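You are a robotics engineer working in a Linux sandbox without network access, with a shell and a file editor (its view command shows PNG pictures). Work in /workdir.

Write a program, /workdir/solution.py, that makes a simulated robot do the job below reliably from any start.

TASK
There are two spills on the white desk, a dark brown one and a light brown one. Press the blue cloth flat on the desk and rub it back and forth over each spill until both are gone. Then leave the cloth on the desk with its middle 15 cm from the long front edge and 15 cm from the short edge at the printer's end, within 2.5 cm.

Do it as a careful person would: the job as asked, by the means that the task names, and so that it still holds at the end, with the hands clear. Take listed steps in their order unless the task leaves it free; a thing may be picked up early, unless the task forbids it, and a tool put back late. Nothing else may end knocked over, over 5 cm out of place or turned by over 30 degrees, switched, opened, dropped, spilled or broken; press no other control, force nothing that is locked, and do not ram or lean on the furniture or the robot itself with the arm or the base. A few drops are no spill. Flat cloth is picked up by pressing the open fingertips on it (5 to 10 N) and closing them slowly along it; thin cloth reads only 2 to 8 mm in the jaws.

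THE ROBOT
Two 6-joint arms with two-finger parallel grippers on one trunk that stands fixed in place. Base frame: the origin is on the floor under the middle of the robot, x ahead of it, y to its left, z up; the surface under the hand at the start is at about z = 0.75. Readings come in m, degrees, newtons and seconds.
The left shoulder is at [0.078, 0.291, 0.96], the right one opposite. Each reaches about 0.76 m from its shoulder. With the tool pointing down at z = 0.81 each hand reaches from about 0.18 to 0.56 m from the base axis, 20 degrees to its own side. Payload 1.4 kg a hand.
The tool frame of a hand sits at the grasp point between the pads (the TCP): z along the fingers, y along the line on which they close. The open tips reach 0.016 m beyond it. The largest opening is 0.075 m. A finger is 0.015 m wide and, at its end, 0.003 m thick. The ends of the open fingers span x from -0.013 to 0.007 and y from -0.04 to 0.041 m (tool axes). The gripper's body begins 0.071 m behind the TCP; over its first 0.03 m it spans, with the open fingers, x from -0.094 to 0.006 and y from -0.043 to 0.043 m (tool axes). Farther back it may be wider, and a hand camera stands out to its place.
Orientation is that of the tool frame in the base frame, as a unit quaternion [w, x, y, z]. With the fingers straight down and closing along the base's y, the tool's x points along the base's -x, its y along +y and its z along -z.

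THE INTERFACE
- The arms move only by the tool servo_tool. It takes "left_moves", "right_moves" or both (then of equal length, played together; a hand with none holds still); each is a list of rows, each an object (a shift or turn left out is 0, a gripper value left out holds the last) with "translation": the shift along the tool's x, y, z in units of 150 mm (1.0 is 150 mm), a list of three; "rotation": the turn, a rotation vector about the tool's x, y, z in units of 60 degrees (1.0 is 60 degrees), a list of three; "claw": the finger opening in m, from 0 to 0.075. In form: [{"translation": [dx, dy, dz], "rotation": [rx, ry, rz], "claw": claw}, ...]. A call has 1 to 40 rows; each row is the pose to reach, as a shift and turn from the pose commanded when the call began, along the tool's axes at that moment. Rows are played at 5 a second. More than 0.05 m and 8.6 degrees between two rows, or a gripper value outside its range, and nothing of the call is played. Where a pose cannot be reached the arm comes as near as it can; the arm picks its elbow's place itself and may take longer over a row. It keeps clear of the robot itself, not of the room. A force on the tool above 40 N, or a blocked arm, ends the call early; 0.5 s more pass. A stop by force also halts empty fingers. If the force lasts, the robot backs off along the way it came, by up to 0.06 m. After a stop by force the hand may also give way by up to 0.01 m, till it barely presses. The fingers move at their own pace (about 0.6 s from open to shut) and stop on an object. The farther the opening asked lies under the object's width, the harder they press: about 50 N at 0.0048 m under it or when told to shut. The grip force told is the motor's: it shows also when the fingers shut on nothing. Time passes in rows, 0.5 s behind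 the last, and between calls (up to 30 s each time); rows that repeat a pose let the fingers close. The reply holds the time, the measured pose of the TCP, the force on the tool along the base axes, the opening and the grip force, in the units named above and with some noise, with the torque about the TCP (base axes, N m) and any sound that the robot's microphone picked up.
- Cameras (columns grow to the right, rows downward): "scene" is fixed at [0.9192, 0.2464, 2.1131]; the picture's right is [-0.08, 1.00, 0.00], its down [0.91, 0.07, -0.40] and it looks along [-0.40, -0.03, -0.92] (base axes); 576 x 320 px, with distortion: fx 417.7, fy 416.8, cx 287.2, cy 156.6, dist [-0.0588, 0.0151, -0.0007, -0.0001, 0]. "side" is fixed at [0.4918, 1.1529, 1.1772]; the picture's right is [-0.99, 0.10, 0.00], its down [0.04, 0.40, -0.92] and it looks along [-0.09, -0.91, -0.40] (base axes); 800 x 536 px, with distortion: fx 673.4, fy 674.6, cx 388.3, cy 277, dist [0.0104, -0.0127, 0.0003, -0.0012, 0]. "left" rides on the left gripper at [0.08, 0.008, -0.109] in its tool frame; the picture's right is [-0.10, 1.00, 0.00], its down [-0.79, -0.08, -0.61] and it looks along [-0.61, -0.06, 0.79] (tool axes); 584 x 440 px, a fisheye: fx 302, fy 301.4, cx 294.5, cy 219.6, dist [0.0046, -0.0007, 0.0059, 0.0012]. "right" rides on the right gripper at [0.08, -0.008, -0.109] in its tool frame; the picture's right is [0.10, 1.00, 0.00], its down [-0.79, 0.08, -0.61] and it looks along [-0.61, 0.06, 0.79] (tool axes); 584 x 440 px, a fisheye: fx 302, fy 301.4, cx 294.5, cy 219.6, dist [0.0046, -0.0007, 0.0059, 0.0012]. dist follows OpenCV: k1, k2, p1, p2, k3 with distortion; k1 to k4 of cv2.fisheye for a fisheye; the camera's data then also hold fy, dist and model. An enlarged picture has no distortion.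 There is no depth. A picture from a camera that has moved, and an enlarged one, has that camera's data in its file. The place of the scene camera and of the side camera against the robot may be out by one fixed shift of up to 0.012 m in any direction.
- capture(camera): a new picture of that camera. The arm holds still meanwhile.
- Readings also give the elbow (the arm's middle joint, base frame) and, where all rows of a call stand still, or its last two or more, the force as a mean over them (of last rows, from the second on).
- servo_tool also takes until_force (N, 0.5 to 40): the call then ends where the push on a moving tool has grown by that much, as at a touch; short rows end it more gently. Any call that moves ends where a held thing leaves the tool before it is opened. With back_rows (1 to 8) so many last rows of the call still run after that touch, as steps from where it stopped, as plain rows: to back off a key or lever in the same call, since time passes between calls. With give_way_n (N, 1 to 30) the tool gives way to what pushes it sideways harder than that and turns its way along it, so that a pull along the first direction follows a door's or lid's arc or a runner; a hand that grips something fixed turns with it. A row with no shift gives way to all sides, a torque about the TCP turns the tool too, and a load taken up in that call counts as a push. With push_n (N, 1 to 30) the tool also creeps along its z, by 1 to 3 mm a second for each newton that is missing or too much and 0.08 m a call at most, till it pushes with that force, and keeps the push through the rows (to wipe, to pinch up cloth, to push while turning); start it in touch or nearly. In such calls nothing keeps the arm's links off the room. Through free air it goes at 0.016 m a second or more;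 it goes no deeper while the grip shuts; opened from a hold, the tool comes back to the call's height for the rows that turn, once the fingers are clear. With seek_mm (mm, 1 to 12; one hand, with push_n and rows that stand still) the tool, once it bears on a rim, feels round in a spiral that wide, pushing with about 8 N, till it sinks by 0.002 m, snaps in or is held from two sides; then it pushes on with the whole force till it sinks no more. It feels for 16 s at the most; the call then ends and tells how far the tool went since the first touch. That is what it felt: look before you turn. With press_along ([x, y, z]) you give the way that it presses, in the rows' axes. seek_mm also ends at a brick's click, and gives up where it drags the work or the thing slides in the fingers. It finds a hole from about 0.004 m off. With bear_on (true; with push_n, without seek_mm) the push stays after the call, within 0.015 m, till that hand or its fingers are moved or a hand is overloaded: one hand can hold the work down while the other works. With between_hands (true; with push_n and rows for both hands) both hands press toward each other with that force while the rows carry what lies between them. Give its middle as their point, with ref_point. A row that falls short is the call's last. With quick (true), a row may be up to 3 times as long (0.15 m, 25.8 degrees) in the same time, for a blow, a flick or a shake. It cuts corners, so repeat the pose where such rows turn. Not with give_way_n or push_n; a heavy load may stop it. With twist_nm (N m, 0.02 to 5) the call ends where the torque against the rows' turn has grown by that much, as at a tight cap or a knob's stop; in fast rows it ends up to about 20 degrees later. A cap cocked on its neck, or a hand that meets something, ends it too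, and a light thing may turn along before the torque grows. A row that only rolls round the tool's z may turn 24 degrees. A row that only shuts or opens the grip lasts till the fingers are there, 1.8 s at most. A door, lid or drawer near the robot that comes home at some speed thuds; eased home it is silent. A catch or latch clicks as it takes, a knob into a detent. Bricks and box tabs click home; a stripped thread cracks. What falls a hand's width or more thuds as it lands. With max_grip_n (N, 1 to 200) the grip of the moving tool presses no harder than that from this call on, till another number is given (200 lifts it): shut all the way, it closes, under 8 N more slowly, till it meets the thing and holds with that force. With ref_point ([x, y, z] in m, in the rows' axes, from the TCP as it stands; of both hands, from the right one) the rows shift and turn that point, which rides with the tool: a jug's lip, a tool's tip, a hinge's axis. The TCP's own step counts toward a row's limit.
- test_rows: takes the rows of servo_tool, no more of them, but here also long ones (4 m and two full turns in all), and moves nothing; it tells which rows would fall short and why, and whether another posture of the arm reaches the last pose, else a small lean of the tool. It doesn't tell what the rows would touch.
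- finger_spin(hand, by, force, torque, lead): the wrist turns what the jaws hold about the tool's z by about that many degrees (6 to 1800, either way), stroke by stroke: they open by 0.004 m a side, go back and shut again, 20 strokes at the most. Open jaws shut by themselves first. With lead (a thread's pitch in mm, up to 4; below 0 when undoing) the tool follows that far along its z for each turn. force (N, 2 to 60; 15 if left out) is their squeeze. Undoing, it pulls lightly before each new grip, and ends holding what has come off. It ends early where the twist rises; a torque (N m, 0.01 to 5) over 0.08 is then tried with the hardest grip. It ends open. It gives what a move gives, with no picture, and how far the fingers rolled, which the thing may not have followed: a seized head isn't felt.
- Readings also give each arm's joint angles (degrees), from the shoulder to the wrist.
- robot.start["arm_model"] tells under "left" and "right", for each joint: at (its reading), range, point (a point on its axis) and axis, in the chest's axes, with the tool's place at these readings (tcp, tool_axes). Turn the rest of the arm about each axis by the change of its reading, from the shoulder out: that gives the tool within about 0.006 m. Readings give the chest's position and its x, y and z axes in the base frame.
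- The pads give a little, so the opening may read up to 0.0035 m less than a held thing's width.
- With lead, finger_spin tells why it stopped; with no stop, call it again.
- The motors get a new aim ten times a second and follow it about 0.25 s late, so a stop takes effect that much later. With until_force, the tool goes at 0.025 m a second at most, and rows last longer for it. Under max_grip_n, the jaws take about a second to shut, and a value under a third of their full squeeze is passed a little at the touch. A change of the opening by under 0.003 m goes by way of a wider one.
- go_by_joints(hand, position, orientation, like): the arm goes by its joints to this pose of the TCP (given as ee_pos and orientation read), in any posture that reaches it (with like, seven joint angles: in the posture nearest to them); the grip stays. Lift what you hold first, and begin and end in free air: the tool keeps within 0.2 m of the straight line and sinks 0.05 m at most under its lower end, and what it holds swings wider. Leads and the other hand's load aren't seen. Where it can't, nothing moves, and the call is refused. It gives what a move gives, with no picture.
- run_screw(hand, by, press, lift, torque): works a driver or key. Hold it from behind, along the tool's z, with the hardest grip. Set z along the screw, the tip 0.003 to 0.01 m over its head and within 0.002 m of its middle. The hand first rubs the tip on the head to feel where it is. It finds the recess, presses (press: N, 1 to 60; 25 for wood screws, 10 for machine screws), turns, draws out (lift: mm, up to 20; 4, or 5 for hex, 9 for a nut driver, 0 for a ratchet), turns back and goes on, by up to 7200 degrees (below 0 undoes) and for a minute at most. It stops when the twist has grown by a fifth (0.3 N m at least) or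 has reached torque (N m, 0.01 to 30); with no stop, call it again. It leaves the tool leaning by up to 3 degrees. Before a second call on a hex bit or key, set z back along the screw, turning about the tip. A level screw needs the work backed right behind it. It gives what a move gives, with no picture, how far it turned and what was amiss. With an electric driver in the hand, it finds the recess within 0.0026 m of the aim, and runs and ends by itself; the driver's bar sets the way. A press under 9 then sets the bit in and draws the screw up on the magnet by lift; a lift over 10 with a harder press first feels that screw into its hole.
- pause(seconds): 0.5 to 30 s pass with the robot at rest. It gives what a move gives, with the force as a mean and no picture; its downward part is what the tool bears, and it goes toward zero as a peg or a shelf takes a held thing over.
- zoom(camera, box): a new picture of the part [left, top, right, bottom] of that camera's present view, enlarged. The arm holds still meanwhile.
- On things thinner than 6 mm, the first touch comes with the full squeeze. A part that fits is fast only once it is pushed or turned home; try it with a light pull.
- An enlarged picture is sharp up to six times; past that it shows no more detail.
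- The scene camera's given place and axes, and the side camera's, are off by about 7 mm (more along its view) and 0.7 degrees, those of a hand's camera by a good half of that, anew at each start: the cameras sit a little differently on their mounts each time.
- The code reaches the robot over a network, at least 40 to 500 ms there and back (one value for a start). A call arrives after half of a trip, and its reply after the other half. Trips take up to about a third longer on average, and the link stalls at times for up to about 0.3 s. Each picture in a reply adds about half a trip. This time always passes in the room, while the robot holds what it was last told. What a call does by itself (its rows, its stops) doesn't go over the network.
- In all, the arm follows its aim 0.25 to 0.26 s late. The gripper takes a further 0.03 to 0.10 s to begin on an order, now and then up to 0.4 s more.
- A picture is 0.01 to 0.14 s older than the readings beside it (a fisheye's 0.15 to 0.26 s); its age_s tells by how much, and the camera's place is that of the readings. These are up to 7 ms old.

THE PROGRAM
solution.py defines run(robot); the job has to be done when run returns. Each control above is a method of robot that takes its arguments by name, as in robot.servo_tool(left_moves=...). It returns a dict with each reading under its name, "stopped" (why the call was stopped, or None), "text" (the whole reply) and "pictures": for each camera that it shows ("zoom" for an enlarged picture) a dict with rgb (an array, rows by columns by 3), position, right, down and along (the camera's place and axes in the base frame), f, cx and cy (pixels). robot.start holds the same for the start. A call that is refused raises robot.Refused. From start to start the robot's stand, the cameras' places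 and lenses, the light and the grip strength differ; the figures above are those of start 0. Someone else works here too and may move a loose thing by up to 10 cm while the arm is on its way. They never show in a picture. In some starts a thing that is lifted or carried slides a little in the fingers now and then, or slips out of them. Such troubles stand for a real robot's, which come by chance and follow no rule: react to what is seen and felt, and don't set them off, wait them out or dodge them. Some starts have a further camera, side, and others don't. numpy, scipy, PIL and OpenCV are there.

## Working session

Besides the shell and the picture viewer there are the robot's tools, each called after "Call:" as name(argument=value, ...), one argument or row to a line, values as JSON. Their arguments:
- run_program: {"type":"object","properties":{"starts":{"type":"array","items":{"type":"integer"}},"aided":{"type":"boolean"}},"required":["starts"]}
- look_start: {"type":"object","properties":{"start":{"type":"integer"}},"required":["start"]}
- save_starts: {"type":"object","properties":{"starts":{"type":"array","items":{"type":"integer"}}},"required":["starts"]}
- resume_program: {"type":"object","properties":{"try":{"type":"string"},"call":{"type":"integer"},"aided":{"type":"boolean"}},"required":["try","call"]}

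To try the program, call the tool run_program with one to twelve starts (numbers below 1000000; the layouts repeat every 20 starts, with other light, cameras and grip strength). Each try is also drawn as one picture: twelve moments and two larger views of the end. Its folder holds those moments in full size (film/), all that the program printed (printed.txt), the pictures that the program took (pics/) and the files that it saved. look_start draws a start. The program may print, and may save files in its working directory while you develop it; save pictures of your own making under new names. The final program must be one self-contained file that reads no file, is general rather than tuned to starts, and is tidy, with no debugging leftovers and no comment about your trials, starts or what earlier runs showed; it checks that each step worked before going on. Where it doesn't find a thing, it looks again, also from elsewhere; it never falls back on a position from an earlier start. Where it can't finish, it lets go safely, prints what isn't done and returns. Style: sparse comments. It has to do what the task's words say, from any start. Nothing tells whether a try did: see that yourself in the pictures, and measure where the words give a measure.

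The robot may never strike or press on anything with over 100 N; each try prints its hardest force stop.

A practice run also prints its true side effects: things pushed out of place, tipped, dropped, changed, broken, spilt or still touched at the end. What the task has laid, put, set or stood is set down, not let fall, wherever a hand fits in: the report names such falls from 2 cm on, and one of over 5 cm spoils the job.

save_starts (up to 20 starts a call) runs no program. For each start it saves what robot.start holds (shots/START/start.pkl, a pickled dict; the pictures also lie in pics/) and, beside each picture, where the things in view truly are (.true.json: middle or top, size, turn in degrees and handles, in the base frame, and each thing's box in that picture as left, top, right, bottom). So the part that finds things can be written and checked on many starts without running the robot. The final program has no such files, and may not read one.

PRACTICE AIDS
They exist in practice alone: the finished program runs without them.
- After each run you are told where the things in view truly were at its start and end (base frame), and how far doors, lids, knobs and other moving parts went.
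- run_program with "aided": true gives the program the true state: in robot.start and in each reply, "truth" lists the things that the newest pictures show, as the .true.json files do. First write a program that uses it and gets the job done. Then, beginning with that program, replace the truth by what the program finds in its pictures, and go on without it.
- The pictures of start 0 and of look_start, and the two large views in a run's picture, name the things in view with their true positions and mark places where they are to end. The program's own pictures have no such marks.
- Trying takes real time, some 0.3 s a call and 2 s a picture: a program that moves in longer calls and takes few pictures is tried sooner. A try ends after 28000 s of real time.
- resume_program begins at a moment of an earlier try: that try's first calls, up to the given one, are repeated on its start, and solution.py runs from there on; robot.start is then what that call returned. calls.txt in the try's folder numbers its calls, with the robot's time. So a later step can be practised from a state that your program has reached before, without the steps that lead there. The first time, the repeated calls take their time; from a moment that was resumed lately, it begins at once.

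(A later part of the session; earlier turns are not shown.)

View /workdir/m_right.png

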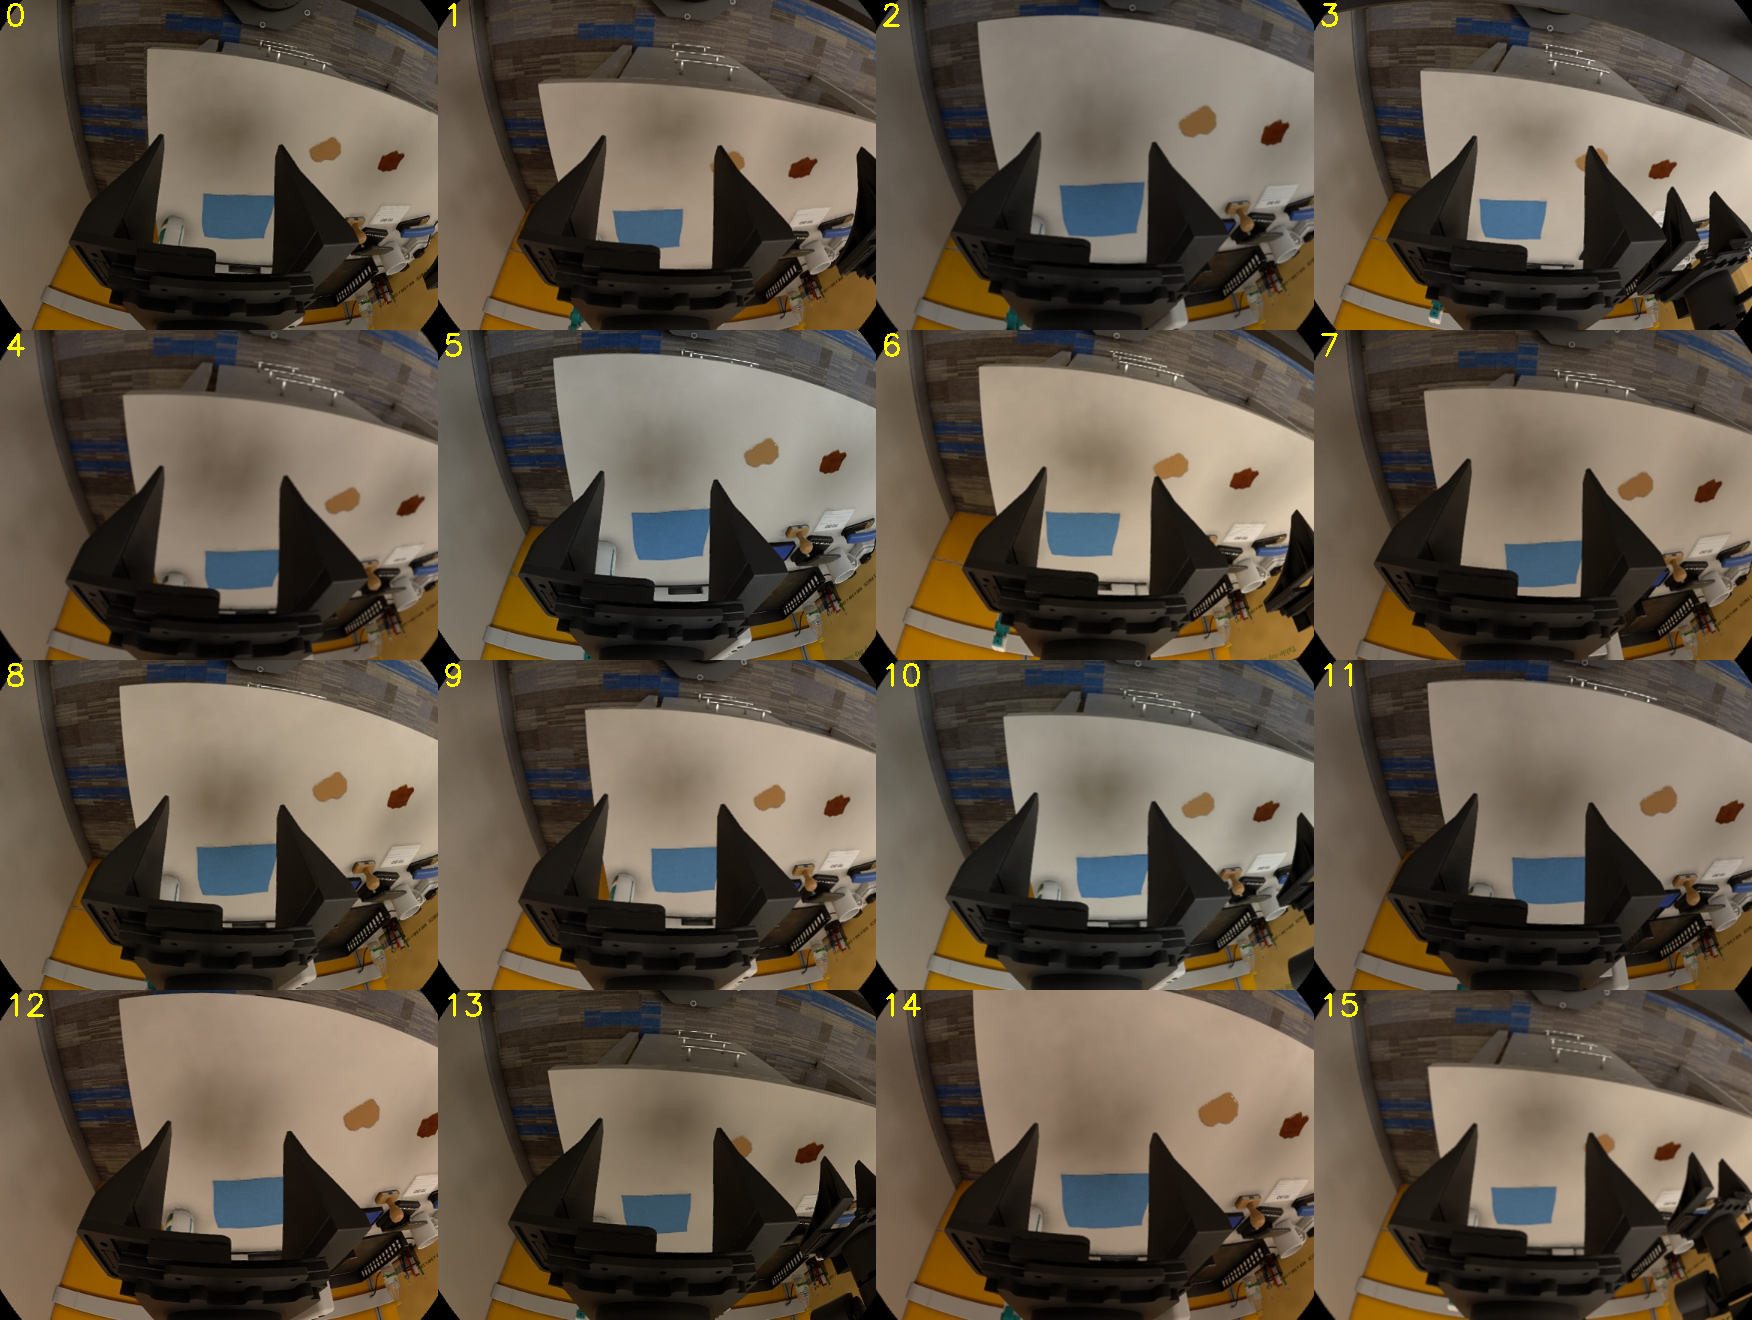

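```bash
cd /workdir; mkdir -p dev; cat > dev/kin.py <<'E'
import numpy as np,pickle
from scipy.spatial.transform import Rotation as Ro
from scipy.optimize import least_squares
def fk(m,q,chest=np.array([0,0,0.96]),pts=False):
    R=np.eye(3);t=np.zeros(3);P=[]
    for a,p,q0,qi in zip(m['axis'],m['point'],m['at'],q):
        a=np.array(a);p=np.array(p)
        P.append(R@p+t+chest)
        if not a.any(): continue
        r=Ro.from_rotvec(a/np.linalg.norm(a)*np.radians(qi-q0)).as_matrix()
        t=t+R@(p-r@p);R=R@r
    T=R@np.array(m['tool_axes']).T
    if pts: return P
    return R@np.array(m['tcp'])+t+chest,T
DOWN=np.diag([-1.,1,-1])
def ori(yaw,tilt,lean_dir=None):
    if lean_dir is None: lean_dir=yaw
    a=np.radians(lean_dir)
    return Ro.from_rotvec(np.radians(tilt)*np.array([np.sin(a),-np.cos(a),0])).as_matrix()@Ro.from_euler('z',yaw,degrees=True).as_matrix()@DOWN
def ik(m,p,R):
    idx=[0,1,3,4,5,6];rg=np.array(m['range'])[idx]
    def f(x):
        q=np.zeros(7);q[idx]=x
        a,B=fk(m,q)
        return np.r_[a-p,0.2*Ro.from_matrix(B@R.T).as_rotvec()]
    r=least_squares(f,np.array(m['at'])[idx],bounds=(rg[:,0],rg[:,1]),x_scale=50)
    return r.x,np.linalg.norm(r.fun)
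if __name__=='__main__':
    s=pickle.load(open('shots/0/start.pkl','rb'));M=s['arm_model']
    print(fk(M['right'],M['right']['at']))
    for roll in (0,90):
      for z in (0.766,0.82):
        for tilt in (0,10,20,25,30,35,40,45):
            out=[]
            for d in np.arange(0.2,0.76,0.01):
                q,e=ik(M['right'],np.array([0.06+d,-0.3,z]),ori(roll,tilt,0))
                if e<1e-3: out.append((round(d,2),q.round()))
            print(roll,z,tilt,out[0][0],out[-1], out[-4])
E
python3 dev/kin.py
python3 - <<'E'
import cv2,numpy as np
ims=[cv2.imread(f'/workdir/shots/{i}/pics/000_side.png') for i in (3,7,14,15)]
cv2.imwrite('/workdir/m.png',np.vstack([np.hstack(ims[:2]),np.hstack(ims[2:])]))
E
```

```text
(array([ 0.3049, -0.1336,  0.9935]), array([[-1.    , -0.0021,  0.0016],
       [-0.0021,  0.9999,  0.0105],
       [-0.0016,  0.0105, -0.9999]]))
0 0.766 0 0.2 (np.float64(0.49), array([ 0., 83., 17., 80., 90.,  0.])) (np.float64(0.46), array([ 0., 65., 53., 62., 90.,  0.]))
0 0.766 10 0.2 (np.float64(0.53), array([ 0., 79., 24., 66., 90.,  0.])) (np.float64(0.5), array([ 0., 64., 54., 51., 90.,  0.]))
0 0.766 20 0.2 (np.float64(0.57), array([ 0., 77., 30., 53., 90.,  0.])) (np.float64(0.54), array([ 0., 64., 56., 40., 90.,  0.]))
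0 0.766 25 0.2 (np.float64(0.59), array([ 0., 77., 32., 47., 90.,  0.])) (np.float64(0.56), array([ 0., 64., 57., 34., 90.,  0.]))
0 0.766 30 0.2 (np.float64(0.61), array([ 0., 77., 33., 41., 90.,  0.])) (np.float64(0.58), array([ 0., 64., 57., 28., 90.,  0.]))
0 0.766 35 0.21 (np.float64(0.63), array([ 0., 77., 33., 35., 90.,  0.])) (np.float64(0.6), array([ 0., 65., 58., 22., 90.,  0.]))
0 0.766 40 0.23 (np.float64(0.65), array([ 0., 79., 32., 29., 90.,  0.])) (np.float64(0.62), array([ 0., 67., 57., 16., 90.,  0.]))
0 0.766 45 0.25 (np.float64(0.67), array([ 0., 81., 30., 24., 90.,  0.])) (np.float64(0.64), array([ 0., 68., 56., 10., 90.,  0.]))
0 0.82 0 0.2 (np.float64(0.48), array([ 0., 73., 25., 82., 90.,  0.])) (np.float64(0.45), array([ 0., 58., 54., 67., 90.,  0.]))
0 0.82 10 0.2 (np.float64(0.52), array([ 0., 71., 28., 71., 90.,  0.])) (np.float64(0.49), array([ 0., 57., 55., 58., 90.,  0.]))
0 0.82 20 0.2 (np.float64(0.56), array([ 0., 69., 33., 58., 90.,  0.])) (np.float64(0.53), array([ 0., 57., 57., 46., 90.,  0.]))
0 0.82 25 0.2 (np.float64(0.59), array([ 0., 79., 14., 62., 90.,  0.])) (np.float64(0.56), array([ 0., 60., 52., 43., 90.,  0.]))
0 0.82 30 0.2 (np.float64(0.61), array([ 0., 78., 18., 54., 90.,  0.])) (np.float64(0.58), array([ 0., 60., 53., 37., 90.,  0.]))
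0 0.82 35 0.2 (np.float64(0.63), array([ 0., 77., 23., 46., 90.,  0.])) (np.float64(0.6), array([ 0., 61., 54., 31., 90.,  0.]))
0 0.82 40 0.2 (np.float64(0.65), array([ 0., 77., 24., 39., 90.,  0.])) (np.float64(0.62), array([ 0., 62., 54., 24., 90.,  0.]))
0 0.82 45 0.22 (np.float64(0.67), array([ 0., 79., 22., 34., 90.,  0.])) (np.float64(0.64), array([ 0., 63., 54., 18., 90.,  0.]))
90 0.766 0 0.2 (np.float64(0.53), array([  5.,  79.,  25.,  76.,  90., -85.])) (np.float64(0.5), array([  5.,  65.,  54.,  61.,  90., -85.]))
90 0.766 10 0.2 (np.float64(0.57), array([  5.,  78.,  29.,  63.,  91., -85.])) (np.float64(0.54), array([  5.,  64.,  56.,  50.,  91., -85.]))
90 0.766 20 0.2 (np.float64(0.61), array([  5.,  78.,  31.,  51.,  92., -86.])) (np.float64(0.58), array([  5.,  65.,  57.,  38.,  92., -85.]))
90 0.766 25 0.2 (np.float64(0.63), array([  5.,  79.,  30.,  45.,  92., -86.])) (np.float64(0.6), array([  5.,  66.,  56.,  32.,  92., -86.]))
90 0.766 30 0.22 (np.float64(0.65), array([  4.,  81.,  29.,  40.,  92., -86.])) (np.float64(0.62), array([  5.,  68.,  56.,  26.,  92., -86.]))
90 0.766 35 0.24 (np.float64(0.67), array([  4.,  84.,  25.,  36.,  93., -86.])) (np.float64(0.64), array([  5.,  70.,  54.,  21.,  93., -86.]))
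90 0.766 40 0.25 (np.float64(0.69), array([  4.,  91.,  14.,  35.,  93., -87.])) (np.float64(0.66), array([  5.,  72.,  52.,  15.,  93., -87.]))
90 0.766 45 0.27 (np.float64(0.7), array([  4.,  86.,  28.,  21.,  93., -87.])) (np.float64(0.67), array([  5.,  72.,  55.,   7.,  93., -87.]))
90 0.82 0 0.2 (np.float64(0.52), array([  5.,  71.,  29.,  80.,  90., -85.])) (np.float64(0.49), array([  5.,  58.,  55.,  67.,  90., -85.]))
90 0.82 10 0.2 (np.float64(0.56), array([  5.,  70.,  33.,  68.,  91., -85.])) (np.float64(0.53), array([  5.,  57.,  57.,  56.,  91., -85.]))
90 0.82 20 0.2 (np.float64(0.61), array([  5.,  80.,  14.,  66.,  92., -86.])) (np.float64(0.58), array([  5.,  61.,  52.,  47.,  92., -85.]))
90 0.82 25 0.2 (np.float64(0.63), array([  5.,  80.,  16.,  59.,  92., -86.])) (np.float64(0.6), array([  5.,  62.,  53.,  41.,  92., -86.]))
90 0.82 30 0.2 (np.float64(0.65), array([  4.,  81.,  16.,  53.,  92., -86.])) (np.float64(0.62), array([  5.,  63.,  53.,  34.,  92., -86.]))
90 0.82 35 0.21 (np.float64(0.67), array([  4.,  84.,  14.,  48.,  92., -86.])) (np.float64(0.64), array([  5.,  64.,  52.,  28.,  93., -86.]))
90 0.82 40 0.24 (np.float64(0.68), array([  4.,  76.,  33.,  32.,  93., -87.])) (np.float64(0.65), array([  5.,  63.,  57.,  19.,  93., -86.]))
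90 0.82 45 0.26 (np.float64(0.7), array([  4.,  80.,  27.,  28.,  93., -87.])) (np.float64(0.67), array([  5.,  66.,  55.,  14.,  93., -87.]))
```

View /workdir/m.png

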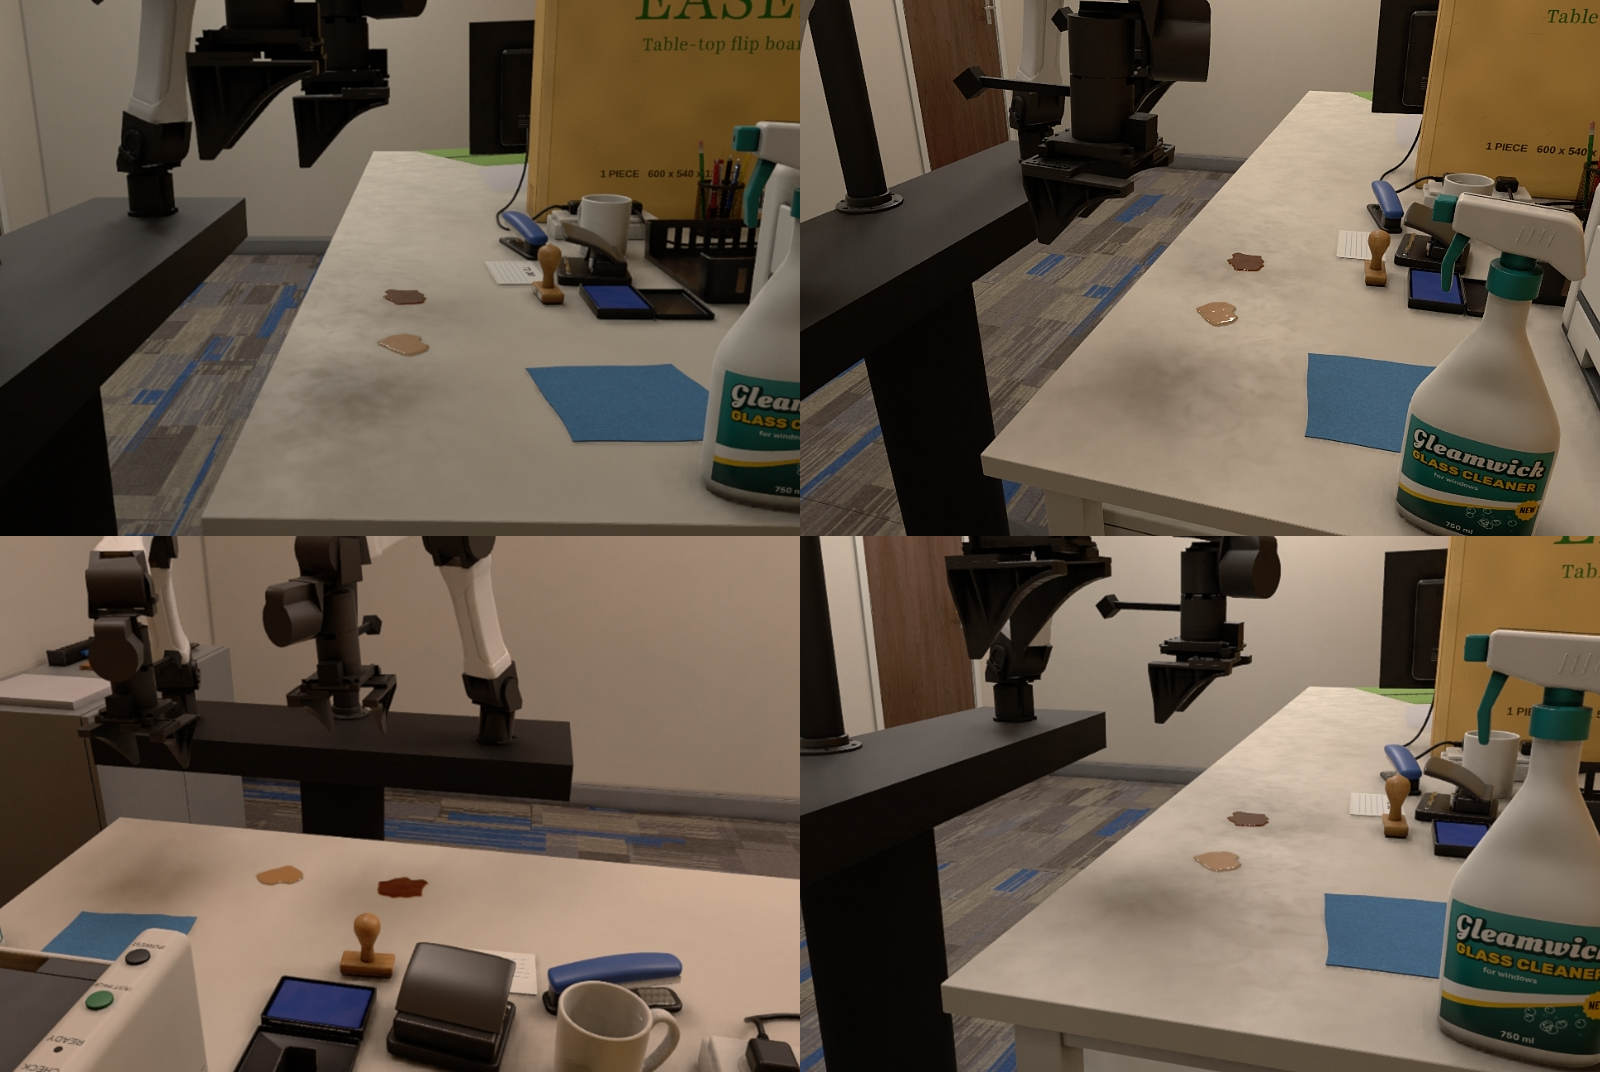

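```bash
cd /workdir; cat > dev/lib0.py <<'E'
import numpy as np, cv2
from scipy.spatial.transform import Rotation as Ro
DOWN=np.diag([-1.,1,-1])
def ori(yaw,tilt):
    return Ro.from_euler('ZY',[yaw,-tilt],degrees=True).as_matrix()@DOWN
class Bot:
    def __init__(s,robot):
        s.r=robot; s.last=robot.start
    def pose(s,h):
        w,x,y,z=s.last[h+'_orientation']
        return np.array(s.last[h+'_ee_pos']),Ro.from_quat([x,y,z,w]).as_matrix()
    def path(s,h,pts,R1=None,claw=None,step=0.03,hold=0,tag='',full=False,**kw):
        p0,R0=s.pose(h)
        rv=np.zeros(3) if R1 is None else Ro.from_matrix(R0.T@R1).as_rotvec()
        P=[];a=p0
        for b in pts:
            b=np.array(b,float)
            n=max(1,int(np.ceil(np.linalg.norm(b-a)/step)),int(np.ceil(np.degrees(np.linalg.norm(rv))/7/len(pts))))
            P+=[a+(b-a)*(i+1)/n for i in range(n)];a=b
        rows=[]
        for i,p in enumerate(P):
            row={'translation':(R0.T@(p-p0)/0.15).tolist(),'rotation':(np.degrees(rv)*(i+1)/len(P)/60).tolist()}
            if claw is not None: row['claw']=claw
            rows.append(row)
        rows+=[rows[-1]]*hold
        if 'push_n' in kw: kw['press_along']=(R0.T@[0,0,-1.]).tolist()
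        s.last=s.r.servo_tool(**{h+'_moves':rows},**kw)
        s.show(h,tag+f' n={len(rows)}',full)
    def show(s,h,tag,full=False):
        L=s.last;p,R=s.pose(h)
        e=Ro.from_matrix(R@DOWN).as_euler('ZYX',degrees=True).round(1)
        print(tag,'t',L['time_s'],'p',p,'e',e,'F',L[h+'_ft_force'],'w',L[h+'_grip_width'],'stop',L['stopped'],list(L.get('pictures',{})))
        if full: print(L['text'],'\n',[k for k in L])
        else:
            ex=[l for l in L['text'].split('\n') if not l.startswith(('left_','right_','time_s','chest'))]
            if ex: print('   ',ex)
    def cloth(s,cam='scene'):
        L=s.r.capture(camera=cam)
        for t in L['truth']:
            if t['name']=='cleaning cloth':
                print('   cloth',{k:v for k,v in t.items() if k not in('name','corners','box')}); return np.array(t['centre'])
E
cat dev/lib0.py > solution.py; cat >> solution.py <<'E'
def run(robot):
    b=Bot(robot);h='right'
    print(robot.start['truth'])
    c=b.cloth()
    q=c+[-0.045,-0.004,0]
    R=ori(8,35)
    b.path(h,[[q[0],q[1],0.80]],R,tag='over',full=True)
    b.path(h,[[q[0],q[1],0.79]],R,tag='over2')
    b.path(h,[[q[0],q[1],0.745]],step=0.004,until_force=5,tag='touch',full=True)
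    p,_=b.pose(h)
    b.path(h,[p],hold=5,push_n=6,tag='press',full=True)
    robot.capture(camera='right');robot.capture(camera='side')
    p,_=b.pose(h)
    b.path(h,[p+[-0.1,0,0]],step=0.01,push_n=6,tag='drag')
    b.cloth()
    p,_=b.pose(h)
    b.path(h,[p+[-0.1,0,0]],step=0.01,push_n=6,tag='drag')
    b.cloth();robot.capture(camera='right');robot.capture(camera='side')
    p,_=b.pose(h)
    b.path(h,[p+[0,0,0.05]],tag='up')
    b.cloth()
E
```

```text
(no output)
```

Call:
run_program(
  starts=[0],
  aided=true,
)

```text
start 0: the program ran to its end; ended at 18 s after 15 calls; force stops 0; side effects: wipe cloth is still touched; picture: runs/002_start0/film.png
truly, at the start (base frame, m): cleaning cloth middle [0.638, -0.072, 0.751], its own corners [[0.549, 0.0, 0.751], [0.566, -0.157, 0.751], [0.723, -0.142, 0.751], [0.706, 0.014, 0.751]], 100% lying open; desk right end top [0.47, 0.23, 0.75], turned -90.0 degrees; spray bottle trigger middle [0.664, -0.219, 0.975], turned to -0.0 degrees (shut 0.0, open 20.0); rubber stamp middle [0.615, 0.245, 0.789], turned -85.0 degrees; spray bottle middle [0.7, -0.225, 0.885], turned -10.0 degrees; index card middle [0.588, 0.375, 0.751], turned -87.0 degrees
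truly, at the end (base frame, m): cleaning cloth middle [0.459, -0.069, 0.751], its own corners [[0.361, -0.011, 0.751], [0.4, -0.163, 0.751], [0.553, -0.126, 0.751], [0.513, 0.026, 0.751]], 100% lying open; desk right end top [0.47, 0.23, 0.75], turned -90.0 degrees; top drawer unit drawer middle [0.523, 0.05, 0.503], slid to 0.0 (shut 0.0, open 0.455); spray bottle middle [0.7, -0.225, 0.885], turned -10.0 degrees; spray bottle trigger middle [0.664, -0.219, 0.975], turned to -0.0 degrees (shut 0.0, open 20.0); rubber stamp middle [0.615, 0.245, 0.789], turned -85.0 degrees; ink pad middle [0.698, 0.212, 0.758], turned -90.0 degrees; index card middle [0.588, 0.375, 0.751], turned -87.0 degrees
truly, parts that move: spray bottle trigger turns from 0 (shut) to 20 (open) degrees: -0 at the start, -0 to -0 on the way, -0 at the end; printer toner door turns from 0 (shut) to 88 (open) degrees: -0 at the start, -0 to -0 on the way, -0 at the end; top drawer unit drawer slides from 0 (shut) to 455 (open) mm: 0 at the start, 0 to 0 on the way, 0 at the end; ink pad lid turns from 0 (shut) to 180 (open) degrees: 180 at the start, 180 to 180 on the way, 180 at the end; printer paper drawer slides from 0 (shut) to 320 (open) mm: 0 at the start, 0 to 0 on the way, 0 at the end; printer power button slides from 0 (shut) to 2 (open) mm: -0 at the start, -0 to -0 on the way, -0 at the end; printer test page button slides from 0 (shut) to 2 (open) mm: -0 at the start, -0 to -0 on the way, -0 at the end; hole punch lever turns from 0 (shut) to 16 (open) degrees: -0 at the start, -0 to -0 on the way, -0 at the end
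8 p [ 0.5966 -0.0747  0.7832] e [  7.6 -35.8   0.5] F [0.4, 0.9, 2.6] w 0.0747 stop None []
time_s: 7.8
left_ee_pos: [0.2991, 0.151, 0.9888]
left_orientation: [0.004, 0.002, 1.0, 0.002]
left_ft_force: [-0.1, -0.6, 0.0]
left_mean force: [-0.3, 0.02, -0.07]
left_torque: [-0.01, 0.03, 0.01]
left_grip_width: 0.075
left_grip_force: 0.0
left_joint angles: [28.0, 10.1, 0.0, 91.4, 78.1, 90.4, 27.8]
left_elbow: [0.1199, 0.2685, 1.2193]
right_ee_pos: [0.5966, -0.0747, 0.7832]
right_orientation: [0.306, -0.064, 0.949, 0.024]
right_ft_force: [0.4, 0.9, 2.6]
right_mean force: [-0.41, 0.14, 2.26]
right_torque: [-0.04, 0.11, 0.0]
right_grip_width: 0.0747
right_grip_force: 0.0
right_joint angles: [24.4, 58.7, 0.0, 66.7, 19.9, 99.2, 13.7]
right_elbow: [0.2837, -0.2, 1.0966]
right joints allow a turn about the tool's z of: [100.0, -130.0]
chest position: [-0.0001, 0.0, 0.9599]
chest axes: [[1.0, 0.0, 0.0], [0.0, 1.0, 0.0], [0.0, 0.0, 1.0]] 
 ['stopped', 'text', 'time_s', 'left_ee_pos', 'left_orientation', 'left_ft_force', 'left_mean force', 'left_torque', 'left_grip_width', 'left_grip_force', 'left_joint angles', 'left_elbow', 'right_ee_pos', 'right_orientation', 'right_ft_force', 'right_mean force', 'right_torque', 'right_grip_width', 'right_grip_force', 'right_joint angles', 'right_elbow', "right joints allow a turn about the tool's z of", 'chest position', 'chest axes', 'truth', 'pictures']
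drag n=10 t 11.6 p [ 0.5265 -0.0639  0.7754] e [  4.7 -42.4   3.9] F [4.7, 0.9, 5.8] w 0.0747 stop None []
    ["right joints allow a turn about the tool's z of: [100.0, -140.0]"]
   cloth {'centre': [0.578, -0.062, 0.751], 'top_z': 0.753, 'own_corners': [[0.488, 0.007, 0.751], [0.508, -0.149, 0.751], [0.664, -0.13, 0.751], [0.643, 0.026, 0.751]], 'lies_open': 1.0}
drag n=10 t 14.9 p [ 0.4415 -0.056   0.7738] e [  2.9 -47.1   5.6] F [3.5, 0.4, 7.5] w 0.0747 stop None []
    ["right joints allow a turn about the tool's z of: [90.0, -150.0]"]
   cloth {'centre': [0.499, -0.057, 0.751], 'top_z': 0.753, 'own_corners': [[0.409, 0.013, 0.751], [0.428, -0.143, 0.751], [0.584, -0.126, 0.751], [0.565, 0.03, 0.751]], 'lies_open': 1.0}
up n=2 t 17.6 p [ 0.4062 -0.0736  0.7776] e [  7.1 -36.6   0.6] F [1.3, -0.1, -0.8] w 0.0747 stop None []
    ["right joints allow a turn about the tool's z of: [90.0, -150.0]"]
   cloth {'centre': [0.459, -0.069, 0.751], 'top_z': 0.753, 'own_corners': [[0.361, -0.011, 0.751], [0.4, -0.163, 0.751], [0.553, -0.126, 0.751], [0.513, 0.026, 0.751]], 'lies_open': 1.0}
```

```bash
cd /workdir; ls runs/*; ls runs/002_start0/pics; cat runs/002_start0/calls.txt | cut -c1-200; grep -v '^left_\|^chest' runs/002_start0/printed.txt | cut -c1-400 | head -50
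```

```text
calls.txt
film
film.png
pics
printed.txt
solution.py
000_left.json
000_left.png
000_right.json
000_right.png
000_scene.json
000_scene.png
000_side.json
000_side.png
001_scene.json
001_scene.png
007_right.json
007_right.png
008_side.json
008_side.png
011_scene.json
011_scene.png
013_scene.json
013_scene.png
014_right.json
014_right.png
015_side.json
015_side.png
017_scene.json
017_scene.png
1 0.2 s capture
2 3.6 s servo_tool
3 4.6 s servo_tool
4 5.8 s servo_tool
5 7.8 s servo_tool
6 8.1 s capture
7 8.6 s capture
8 11.6 s servo_tool
9 11.9 s capture
10 14.9 s servo_tool
11 15.2 s capture
12 15.7 s capture
13 16.2 s capture
14 17.6 s servo_tool
15 17.9 s capture
[{'name': 'cleaning cloth', 'centre': [0.638, -0.072, 0.751], 'corners': [[0.723, -0.142, 0.751], [0.706, 0.014, 0.751], [0.549, 0.0, 0.751], [0.566, -0.157, 0.751]], 'top_z': 0.752, 'own_corners': [[0.549, 0.0, 0.751], [0.566, -0.157, 0.751], [0.723, -0.142, 0.751], [0.706, 0.014, 0.751]], 'lies_open': 1.0}, {'name': 'desk right end', 'top': [0.47, 0.23, 0.75], 'size': [0.92, 0.34], 'yaw': -90.0}
   cloth {'centre': [0.638, -0.072, 0.751], 'top_z': 0.752, 'own_corners': [[0.549, 0.0, 0.751], [0.566, -0.157, 0.751], [0.723, -0.142, 0.751], [0.706, 0.014, 0.751]], 'lies_open': 1.0}
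over n=12 t 3.6 p [ 0.5893 -0.0732  0.8027] e [  8.1 -34.7   0.4] F [-7.0, -3.4, 1.3] w 0.0747 stop None []
time_s: 3.6
right_ee_pos: [0.5893, -0.0732, 0.8027]
right_orientation: [0.297, -0.068, 0.952, 0.024]
right_ft_force: [-7.0, -3.4, 1.3]
right_torque: [0.01, 0.07, -0.02]
right_grip_width: 0.0747
right_grip_force: 0.2
right_joint angles: [24.8, 56.2, 0.0, 66.3, 23.9, 99.1, 13.9]
right_elbow: [0.2788, -0.1993, 1.1081]
right joints allow a turn about the tool's z of: [100.0, -130.0]
 ['stopped', 'text', 'time_s', 'left_ee_pos', 'left_orientation', 'left_ft_force', 'left_torque', 'left_grip_width', 'left_grip_force', 'left_joint angles', 'left_elbow', 'right_ee_pos', 'right_orientation', 'right_ft_force', 'right_torque', 'right_grip_width', 'right_grip_force', 'right_joint angles', 'right_elbow', "right joints allow a turn about the tool's z of", 'chest position', 'chest axes'
over2 n=1 t 4.6 p [ 0.5939 -0.0758  0.7916] e [  7.7 -35.1   0.3] F [-1.2, 0.3, 0.6] w 0.0747 stop None []
    ["right joints allow a turn about the tool's z of: [100.0, -130.0]"]
touch n=12 t 5.8 p [ 0.5933 -0.076   0.7881] e [  7.7 -34.8   0.2] F [1.8, 0.7, -0.7] w 0.0747 stop stopped in row 2 (right hand): the force on the tool changed by as much as was asked; the commanded pose now lies on the row's line, as far along as the tool got []
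time_s: 5.8
right_ee_pos: [0.5933, -0.076, 0.7881]
right_orientation: [0.298, -0.065, 0.952, 0.022]
right_ft_force: [1.8, 0.7, -0.7]
right_torque: [0.0, -0.01, -0.02]
right_grip_width: 0.0747
right_grip_force: 0.0
right_joint angles: [24.4, 58.1, 0.0, 66.1, 22.1, 99.2, 13.7]
right_elbow: [0.2813, -0.1999, 1.0989]
right joints allow a turn about the tool's z of: [100.0, -130.0]
stopped in row 2 (right hand): the force on the tool changed by as much as was asked; the commanded pose now lies on the row's line, as far along as the tool got 
 ['stopped', 'text', 'time_s', 'left_ee_pos', 'left_orientation', 'left_ft_force', 'left_torque', 'left_grip_width', 'left_grip_force', 'left_joint angles', 'left_elbow', 'right_ee_pos', 'right_orientation', 'right_ft_force', 'right_torque', 'right_grip_width', 'right_grip_force', 'right_joint angles', 'right_elbow', "right joints allow a turn about the tool's z of", 'chest position', 'chest axes'
press n=6 t 7.8 p [ 0.5966 -0.0747  0.7832] e [  7.6 -35.8   0.5] F [0.4, 0.9, 2.6] w 0.0747 stop None []
time_s: 7.8
right_ee_pos: [0.5966, -0.0747, 0.7832]
right_orientation: [0.306, -0.064, 0.949, 0.024]
right_ft_force: [0.4, 0.9, 2.6]
right_mean force: [-0.41, 0.14, 2.26]
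right_torque: [-0.04, 0.11, 0.0]
right_grip_width: 0.0747
right_grip_force: 0.0
right_joint angles: [24.4, 58.7, 0.0, 66.7, 19.9, 99.2, 13.7]
right_elbow: [0.2837, -0.2, 1.0966]
right joints allow a turn about the tool's z of: [100.0, -130.0]
 ['stopped', 'text', 'time_s', 'left_ee_pos', 'left_orientation', 'left_ft_force', 'left_mean force', 'left_torque', 'left_grip_width', 'left_grip_force', 'left_joint angles', 'left_elbow', 'right_ee_pos', 'right_orientation', 'right_ft_force', 'right_mean force', 'right_torque', 'right_grip_width', 'right_grip_force', 'right_joint angles', 'right_elbow', "right joints allow a turn about the tool'
drag n=10 t 11.6 p [ 0.5265 -0.0639  0.7754] e [  4.7 -42.4   3.9] F [4.7, 0.9, 5.8] w 0.0747 stop None []
    ["right joints allow a turn about the tool's z of: [100.0, -140.0]"]
   cloth {'centre': [0.578, -0.062, 0.751], 'top_z': 0.753, 'own_corners': [[0.488, 0.007, 0.751], [0.508, -0.149, 0.751], [0.664, -0.13, 0.751], [0.643, 0.026, 0.751]], 'lies_open': 1.0}
drag n=10 t 14.9 p [ 0.4415 -0.056   0.7738] e [  2.9 -47.1   5.6] F [3.5, 0.4, 7.5] w 0.0747 stop None []
    ["right joints allow a turn about the tool's z of: [90.0, -150.0]"]
   cloth {'centre': [0.499, -0.057, 0.751], 'top_z': 0.753, 'own_corners': [[0.409, 0.013, 0.751], [0.428, -0.143, 0.751], [0.584, -0.126, 0.751], [0.565, 0.03, 0.751]], 'lies_open': 1.0}
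up n=2 t 17.6 p [ 0.4062 -0.0736  0.7776] e [  7.1 -36.6   0.6] F [1.3, -0.1, -0.8] w 0.0747 stop None []
    ["right joints allow a turn about the tool's z of: [90.0, -150.0]"]
```

View /workdir/runs/002_start0/film.png

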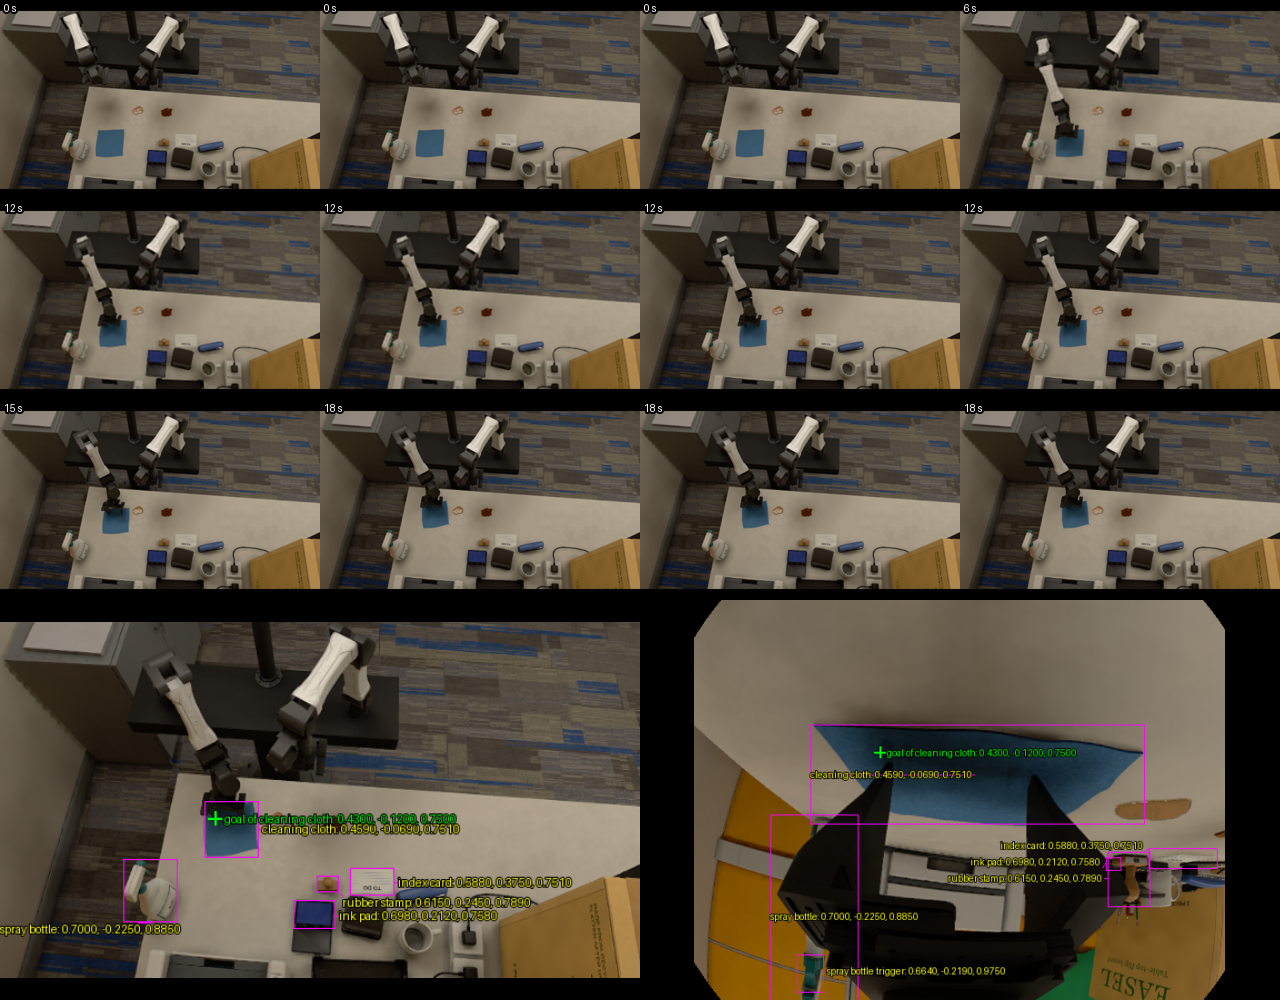

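```bash
cd /workdir; cat > dev/lib1.py <<'E'
import numpy as np, cv2, pickle
from scipy.spatial.transform import Rotation as Ro
DOWN=np.diag([-1.,1,-1])
def ori(yaw,tilt):
    return Ro.from_euler('ZY',[yaw,-tilt],degrees=True).as_matrix()@DOWN
class Bot:
    def __init__(s,robot):
        s.r=robot; s.last=robot.start; s.cmd={h:s.pose(h) for h in('left','right')}; s.log=[]
    def pose(s,h):
        w,x,y,z=s.last[h+'_orientation']
        return np.array(s.last[h+'_ee_pos']),Ro.from_quat([x,y,z,w]).as_matrix()
    def path(s,h,pts,R1=None,claw=None,step=0.03,hold=0,tag='',**kw):
        p0,R0=s.cmd[h]
        rv=np.zeros(3) if R1 is None else Ro.from_matrix(R0.T@R1).as_rotvec()
        P=[];a=p0
        for b in pts:
            b=np.array(b,float)
            n=max(1,int(np.ceil(np.linalg.norm(b-a)/step)),int(np.ceil(np.degrees(np.linalg.norm(rv))/7/len(pts))))
            P+=[a+(b-a)*(i+1)/n for i in range(n)];a=b
        T=[(p,R0@Ro.from_rotvec(rv*(i+1)/len(P)).as_matrix()) for i,p in enumerate(P)]
        T+=[T[-1]]*hold
        for k in range(0,len(T),40):
            p0,R0=s.cmd[h];rows=[]
            for p,R in T[k:k+40]:
                row={'translation':(R0.T@(p-p0)/0.15).tolist(),'rotation':(Ro.from_matrix(R0.T@R).as_rotvec(degrees=True)/60).tolist()}
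                if claw is not None: row['claw']=claw
                rows.append(row)
            s.last=s.r.servo_tool(**{h+'_moves':rows},**kw)
            s.cmd[h]=(p,R)
        s.show(h,tag+f' n={len(T)}')
    def show(s,h,tag):
        L=s.last;p,R=s.pose(h)
        eu=lambda R:Ro.from_matrix(R@DOWN).as_euler('ZYX',degrees=True).round(1)
        print(tag,'t',L['time_s'],'cmd',s.cmd[h][0].round(3),'d',((p-s.cmd[h][0])*1000).round(1),'de',(eu(R)-eu(s.cmd[h][1])).round(1),'F',L.get(h+'_mean force',L[h+'_ft_force']),L['stopped'] or '')
        s.log.append((h,tag,s.cmd[h],{k:v for k,v in L.items() if k!='pictures'}))
        pickle.dump(s.log,open('log.pkl','wb'))
        ex=[l for l in L['text'].split('\n') if not l.startswith(('left_','right_','time_s','chest')) and 'joints allow' not in l]
        if ex: print('   ',ex)
    def cloth(s,cam='scene'):
        L=s.r.capture(camera=cam)
        for t in L['truth']:
            if t['name']=='cleaning cloth':
                print('   cloth',{k:v for k,v in t.items() if k not in('name','corners','box')}); return np.array(t['centre'])
E
cat dev/lib1.py > solution.py; cat >> solution.py <<'E'
def run(robot):
    b=Bot(robot);h='right'
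    b.path('left',[[0.33,0.25,0.93]],ori(-20,0))
    c=b.cloth()
    q=c+[-0.045,-0.004,0]
    R=ori(8,35)
    b.path(h,[[q[0],q[1],0.82]],R,tag='over',hold=2)
    for z in np.arange(0.80,0.745,-0.01):
        b.path(h,[[q[0],q[1],z]],tag='down',hold=2)
    b.path(h,[[0.37,-0.08,0.75]],ori(8,20),step=0.015,tag='drag',hold=2)
    p,_=b.pose(h)
    b.path(h,[[p[0],p[1],0.76],[p[0],p[1],0.83]],tag='up')
    c=b.cloth()
    b.path(h,[[c[0],c[1],0.80]],ori(30,8),tag='over',hold=2)
    for z in np.arange(0.79,0.735,-0.01):
        b.path(h,[[c[0],c[1],z]],tag='down',hold=2)
    robot.capture(camera='right');robot.capture(camera='side');robot.capture(camera='left')
    b.path(h,[[0.43,0.12,0.74]],ori(30,25),step=0.015,tag='drag',hold=2)
    b.cloth('side');robot.capture(camera='left')
    b.path(h,[[0.43,-0.12,0.74]],ori(30,8),step=0.015,tag='drag',hold=2)
    b.cloth('side');robot.capture(camera='left')
    b.path(h,[[0.43,0.12,0.74]],ori(30,25),step=0.015,tag='drag',hold=2)
    b.path(h,[[0.43,-0.12,0.74]],ori(30,8),step=0.015,tag='drag',hold=2)
    b.cloth('side');robot.capture(camera='left')
    p,_=b.pose(h)
    b.path(h,[[p[0],p[1],0.76],[p[0],p[1],0.88]],tag='up')
    b.cloth('right')
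E
```

```text
(no output)
```

Call:
run_program(
  starts=[0],
  aided=true,
)

```text
start 0: the program ran to its end; ended at 55 s after 34 calls; force stops 0; side effects: none; picture: runs/003_start0/film.png
truly, at the start (base frame, m): cleaning cloth middle [0.638, -0.072, 0.751], its own corners [[0.549, 0.0, 0.751], [0.566, -0.157, 0.751], [0.723, -0.142, 0.751], [0.706, 0.014, 0.751]], 100% lying open; desk right end top [0.47, 0.23, 0.75], turned -90.0 degrees; spray bottle trigger middle [0.664, -0.219, 0.975], turned to -0.0 degrees (shut 0.0, open 20.0); rubber stamp middle [0.615, 0.245, 0.789], turned -85.0 degrees; spray bottle middle [0.7, -0.225, 0.885], turned -10.0 degrees; index card middle [0.588, 0.375, 0.751], turned -87.0 degrees
truly, at the end (base frame, m): cleaning cloth middle [0.467, -0.079, 0.752], its own corners [[0.38, -0.02, 0.751], [0.39, -0.127, 0.751], [0.541, -0.156, 0.751], [0.53, 0.0, 0.751]], 88% lying open; desk right end top [0.47, 0.23, 0.75], turned -90.0 degrees; spray bottle trigger middle [0.664, -0.219, 0.975], turned to -0.0 degrees (shut 0.0, open 20.0); spray bottle middle [0.7, -0.225, 0.885], turned -10.0 degrees; rubber stamp middle [0.615, 0.245, 0.789], turned -85.0 degrees; index card middle [0.588, 0.375, 0.751], turned -87.0 degrees; hole punch lever middle [0.69, 0.356, 0.808], turned to -0.0 degrees (shut 0.0, open 16.0); printer toner door middle [0.847, -0.01, 0.865], turned to -0.0 degrees (shut 0.0, open 88.0); top drawer unit drawer middle [0.523, 0.05, 0.503], slid to 0.0 (shut 0.0, open 0.455); ink pad middle [0.698, 0.212, 0.758], turned -90.0 degrees; stapler arm middle [0.62, 0.519, 0.791], turned to -0.0 degrees (shut 0.0, open 9.0); stapler middle [0.62, 0.52, 0.766], turned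 -76.0 degrees; hole punch middle [0.7, 0.355, 0.769], turned -98.0 degrees
truly, parts that move: spray bottle trigger turns from 0 (shut) to 20 (open) degrees: -0 at the start, -0 to -0 on the way, -0 at the end; hole punch lever turns from 0 (shut) to 16 (open) degrees: -0 at the start, -0 to -0 on the way, -0 at the end; stapler arm turns from 0 (shut) to 9 (open) degrees: -0 at the start, -0 to -0 on the way, -0 at the end; printer toner door turns from 0 (shut) to 88 (open) degrees: -0 at the start, -0 to -0 on the way, -0 at the end; top drawer unit drawer slides from 0 (shut) to 455 (open) mm: 0 at the start, 0 to 0 on the way, 0 at the end; ink pad lid turns from 0 (shut) to 180 (open) degrees: 180 at the start, 180 to 180 on the way, 180 at the end; printer power button slides from 0 (shut) to 2 (open) mm: -0 at the start, -0 to -0 on the way, -0 at the end; printer paper drawer slides from 0 (shut) to 320 (open) mm: 0 at the start, 0 to 0 on the way, 0 at the end
] de [-0.5 -1.6  1.2] F [-2.58, -0.58, 3.62] 
down n=3 t 14.1 cmd [ 0.593 -0.076  0.75 ] d [11.2  9.3 26.1] de [-0.8 -3.1  1.8] F [-4.23, -1.34, 4.92] 
drag n=17 t 18.3 cmd [ 0.37 -0.08  0.75] d [33.5 18.7 23.1] de [-2.1 -7.1  3.5] F [3.98, 1.45, 5.9] 
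up n=5 t 20.2 cmd [ 0.404 -0.061  0.83 ] d [-1.3 -1.3 -4.5] de [ 0.   0.4 -0.4] F [0.5, -0.3, -1.8] 
   cloth {'centre': [0.45, -0.07, 0.751], 'top_z': 0.753, 'own_corners': [[0.372, 0.014, 0.751], [0.368, -0.144, 0.751], [0.525, -0.15, 0.751], [0.529, 0.007, 0.751]], 'lies_open': 1.0}
over n=6 t 22.7 cmd [ 0.45 -0.07  0.8 ] d [-1.5  1.7  3.1] de [ 0.  -0.6 -0.4] F [-7.7, -4.21, 0.33] 
down n=3 t 24.1 cmd [ 0.45 -0.07  0.79] d [-0.5  1.9  4.7] de [ 0.  -0.3 -0.4] F [-3.51, -1.15, 1.34] 
down n=3 t 25.5 cmd [ 0.45 -0.07  0.78] d [2.1 2.2 6.6] de [ 0.  -0.8 -0.5] F [-0.14, 0.63, 1.68] 
down n=3 t 27.0 cmd [ 0.45 -0.07  0.77] d [1.9 2.1 5.9] de [ 0.  -0.7 -0.4] F [0.01, 0.36, 2.09] 
down n=3 t 28.4 cmd [ 0.45 -0.07  0.76] d [ 2.4  2.5 10.7] de [-0.1 -0.7 -0.2] F [-1.78, -1.02, 4.25] 
down n=3 t 29.8 cmd [ 0.45 -0.07  0.75] d [ 2.3  2.9 19.9] de [ 0.  -0.7 -0.2] F [0.38, 0.1, 7.27] 
down n=3 t 31.3 cmd [ 0.45 -0.07  0.74] d [ 2.4  4.  28.9] de [ 0.1 -0.9  0.3] F [0.33, -0.07, 11.16] 
drag n=15 t 36.5 cmd [0.43 0.12 0.74] d [20.3  7.4 37.2] de [-1.  -4.7  1. ] F [-1.55, -5.14, 8.35] 
   cloth {'centre': [0.459, 0.117, 0.753], 'top_z': 0.775, 'own_corners': [[0.376, 0.144, 0.751], [0.381, 0.048, 0.752], [0.538, 0.047, 0.751], [0.52, 0.202, 0.751]], 'lies_open': 0.89}
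drag n=18 t 41.9 cmd [ 0.43 -0.12  0.74] d [29.8 30.3 29.8] de [-0.1 -8.4  1.6] F [3.62, 4.71, 8.76] 
   cloth {'centre': [0.464, -0.078, 0.752], 'top_z': 0.772, 'own_corners': [[0.386, 0.0, 0.751], [0.382, -0.124, 0.751], [0.531, -0.165, 0.751], [0.537, -0.008, 0.751]], 'lies_open': 0.89}
drag n=18 t 47.3 cmd [0.43 0.12 0.74] d [20.3  8.2 36.8] de [-1.4 -4.7  1.4] F [-5.5, -8.9, 7.8] 
drag n=18 t 51.7 cmd [ 0.43 -0.12  0.74] d [30.1 30.6 29.8] de [ 0.1 -8.4  1.6] F [1.79, 4.36, 9.28] 
   cloth {'centre': [0.467, -0.078, 0.752], 'top_z': 0.762, 'own_corners': [[0.38, -0.019, 0.751], [0.391, -0.127, 0.751], [0.543, -0.155, 0.751], [0.531, 0.001, 0.751]], 'lies_open': 0.88}
up n=6 t 54.7 cmd [ 0.46  -0.089  0.88 ] d [-2.  -1.3 -7.2] de [0.  0.7 0.8] F [-0.9, -1.1, -2.3] 
   cloth {'centre': [0.467, -0.079, 0.752], 'top_z': 0.762, 'own_corners': [[0.38, -0.02, 0.751], [0.39, -0.127, 0.751], [0.541, -0.156, 0.751], [0.53, 0.0, 0.751]], 'lies_open': 0.88}
```

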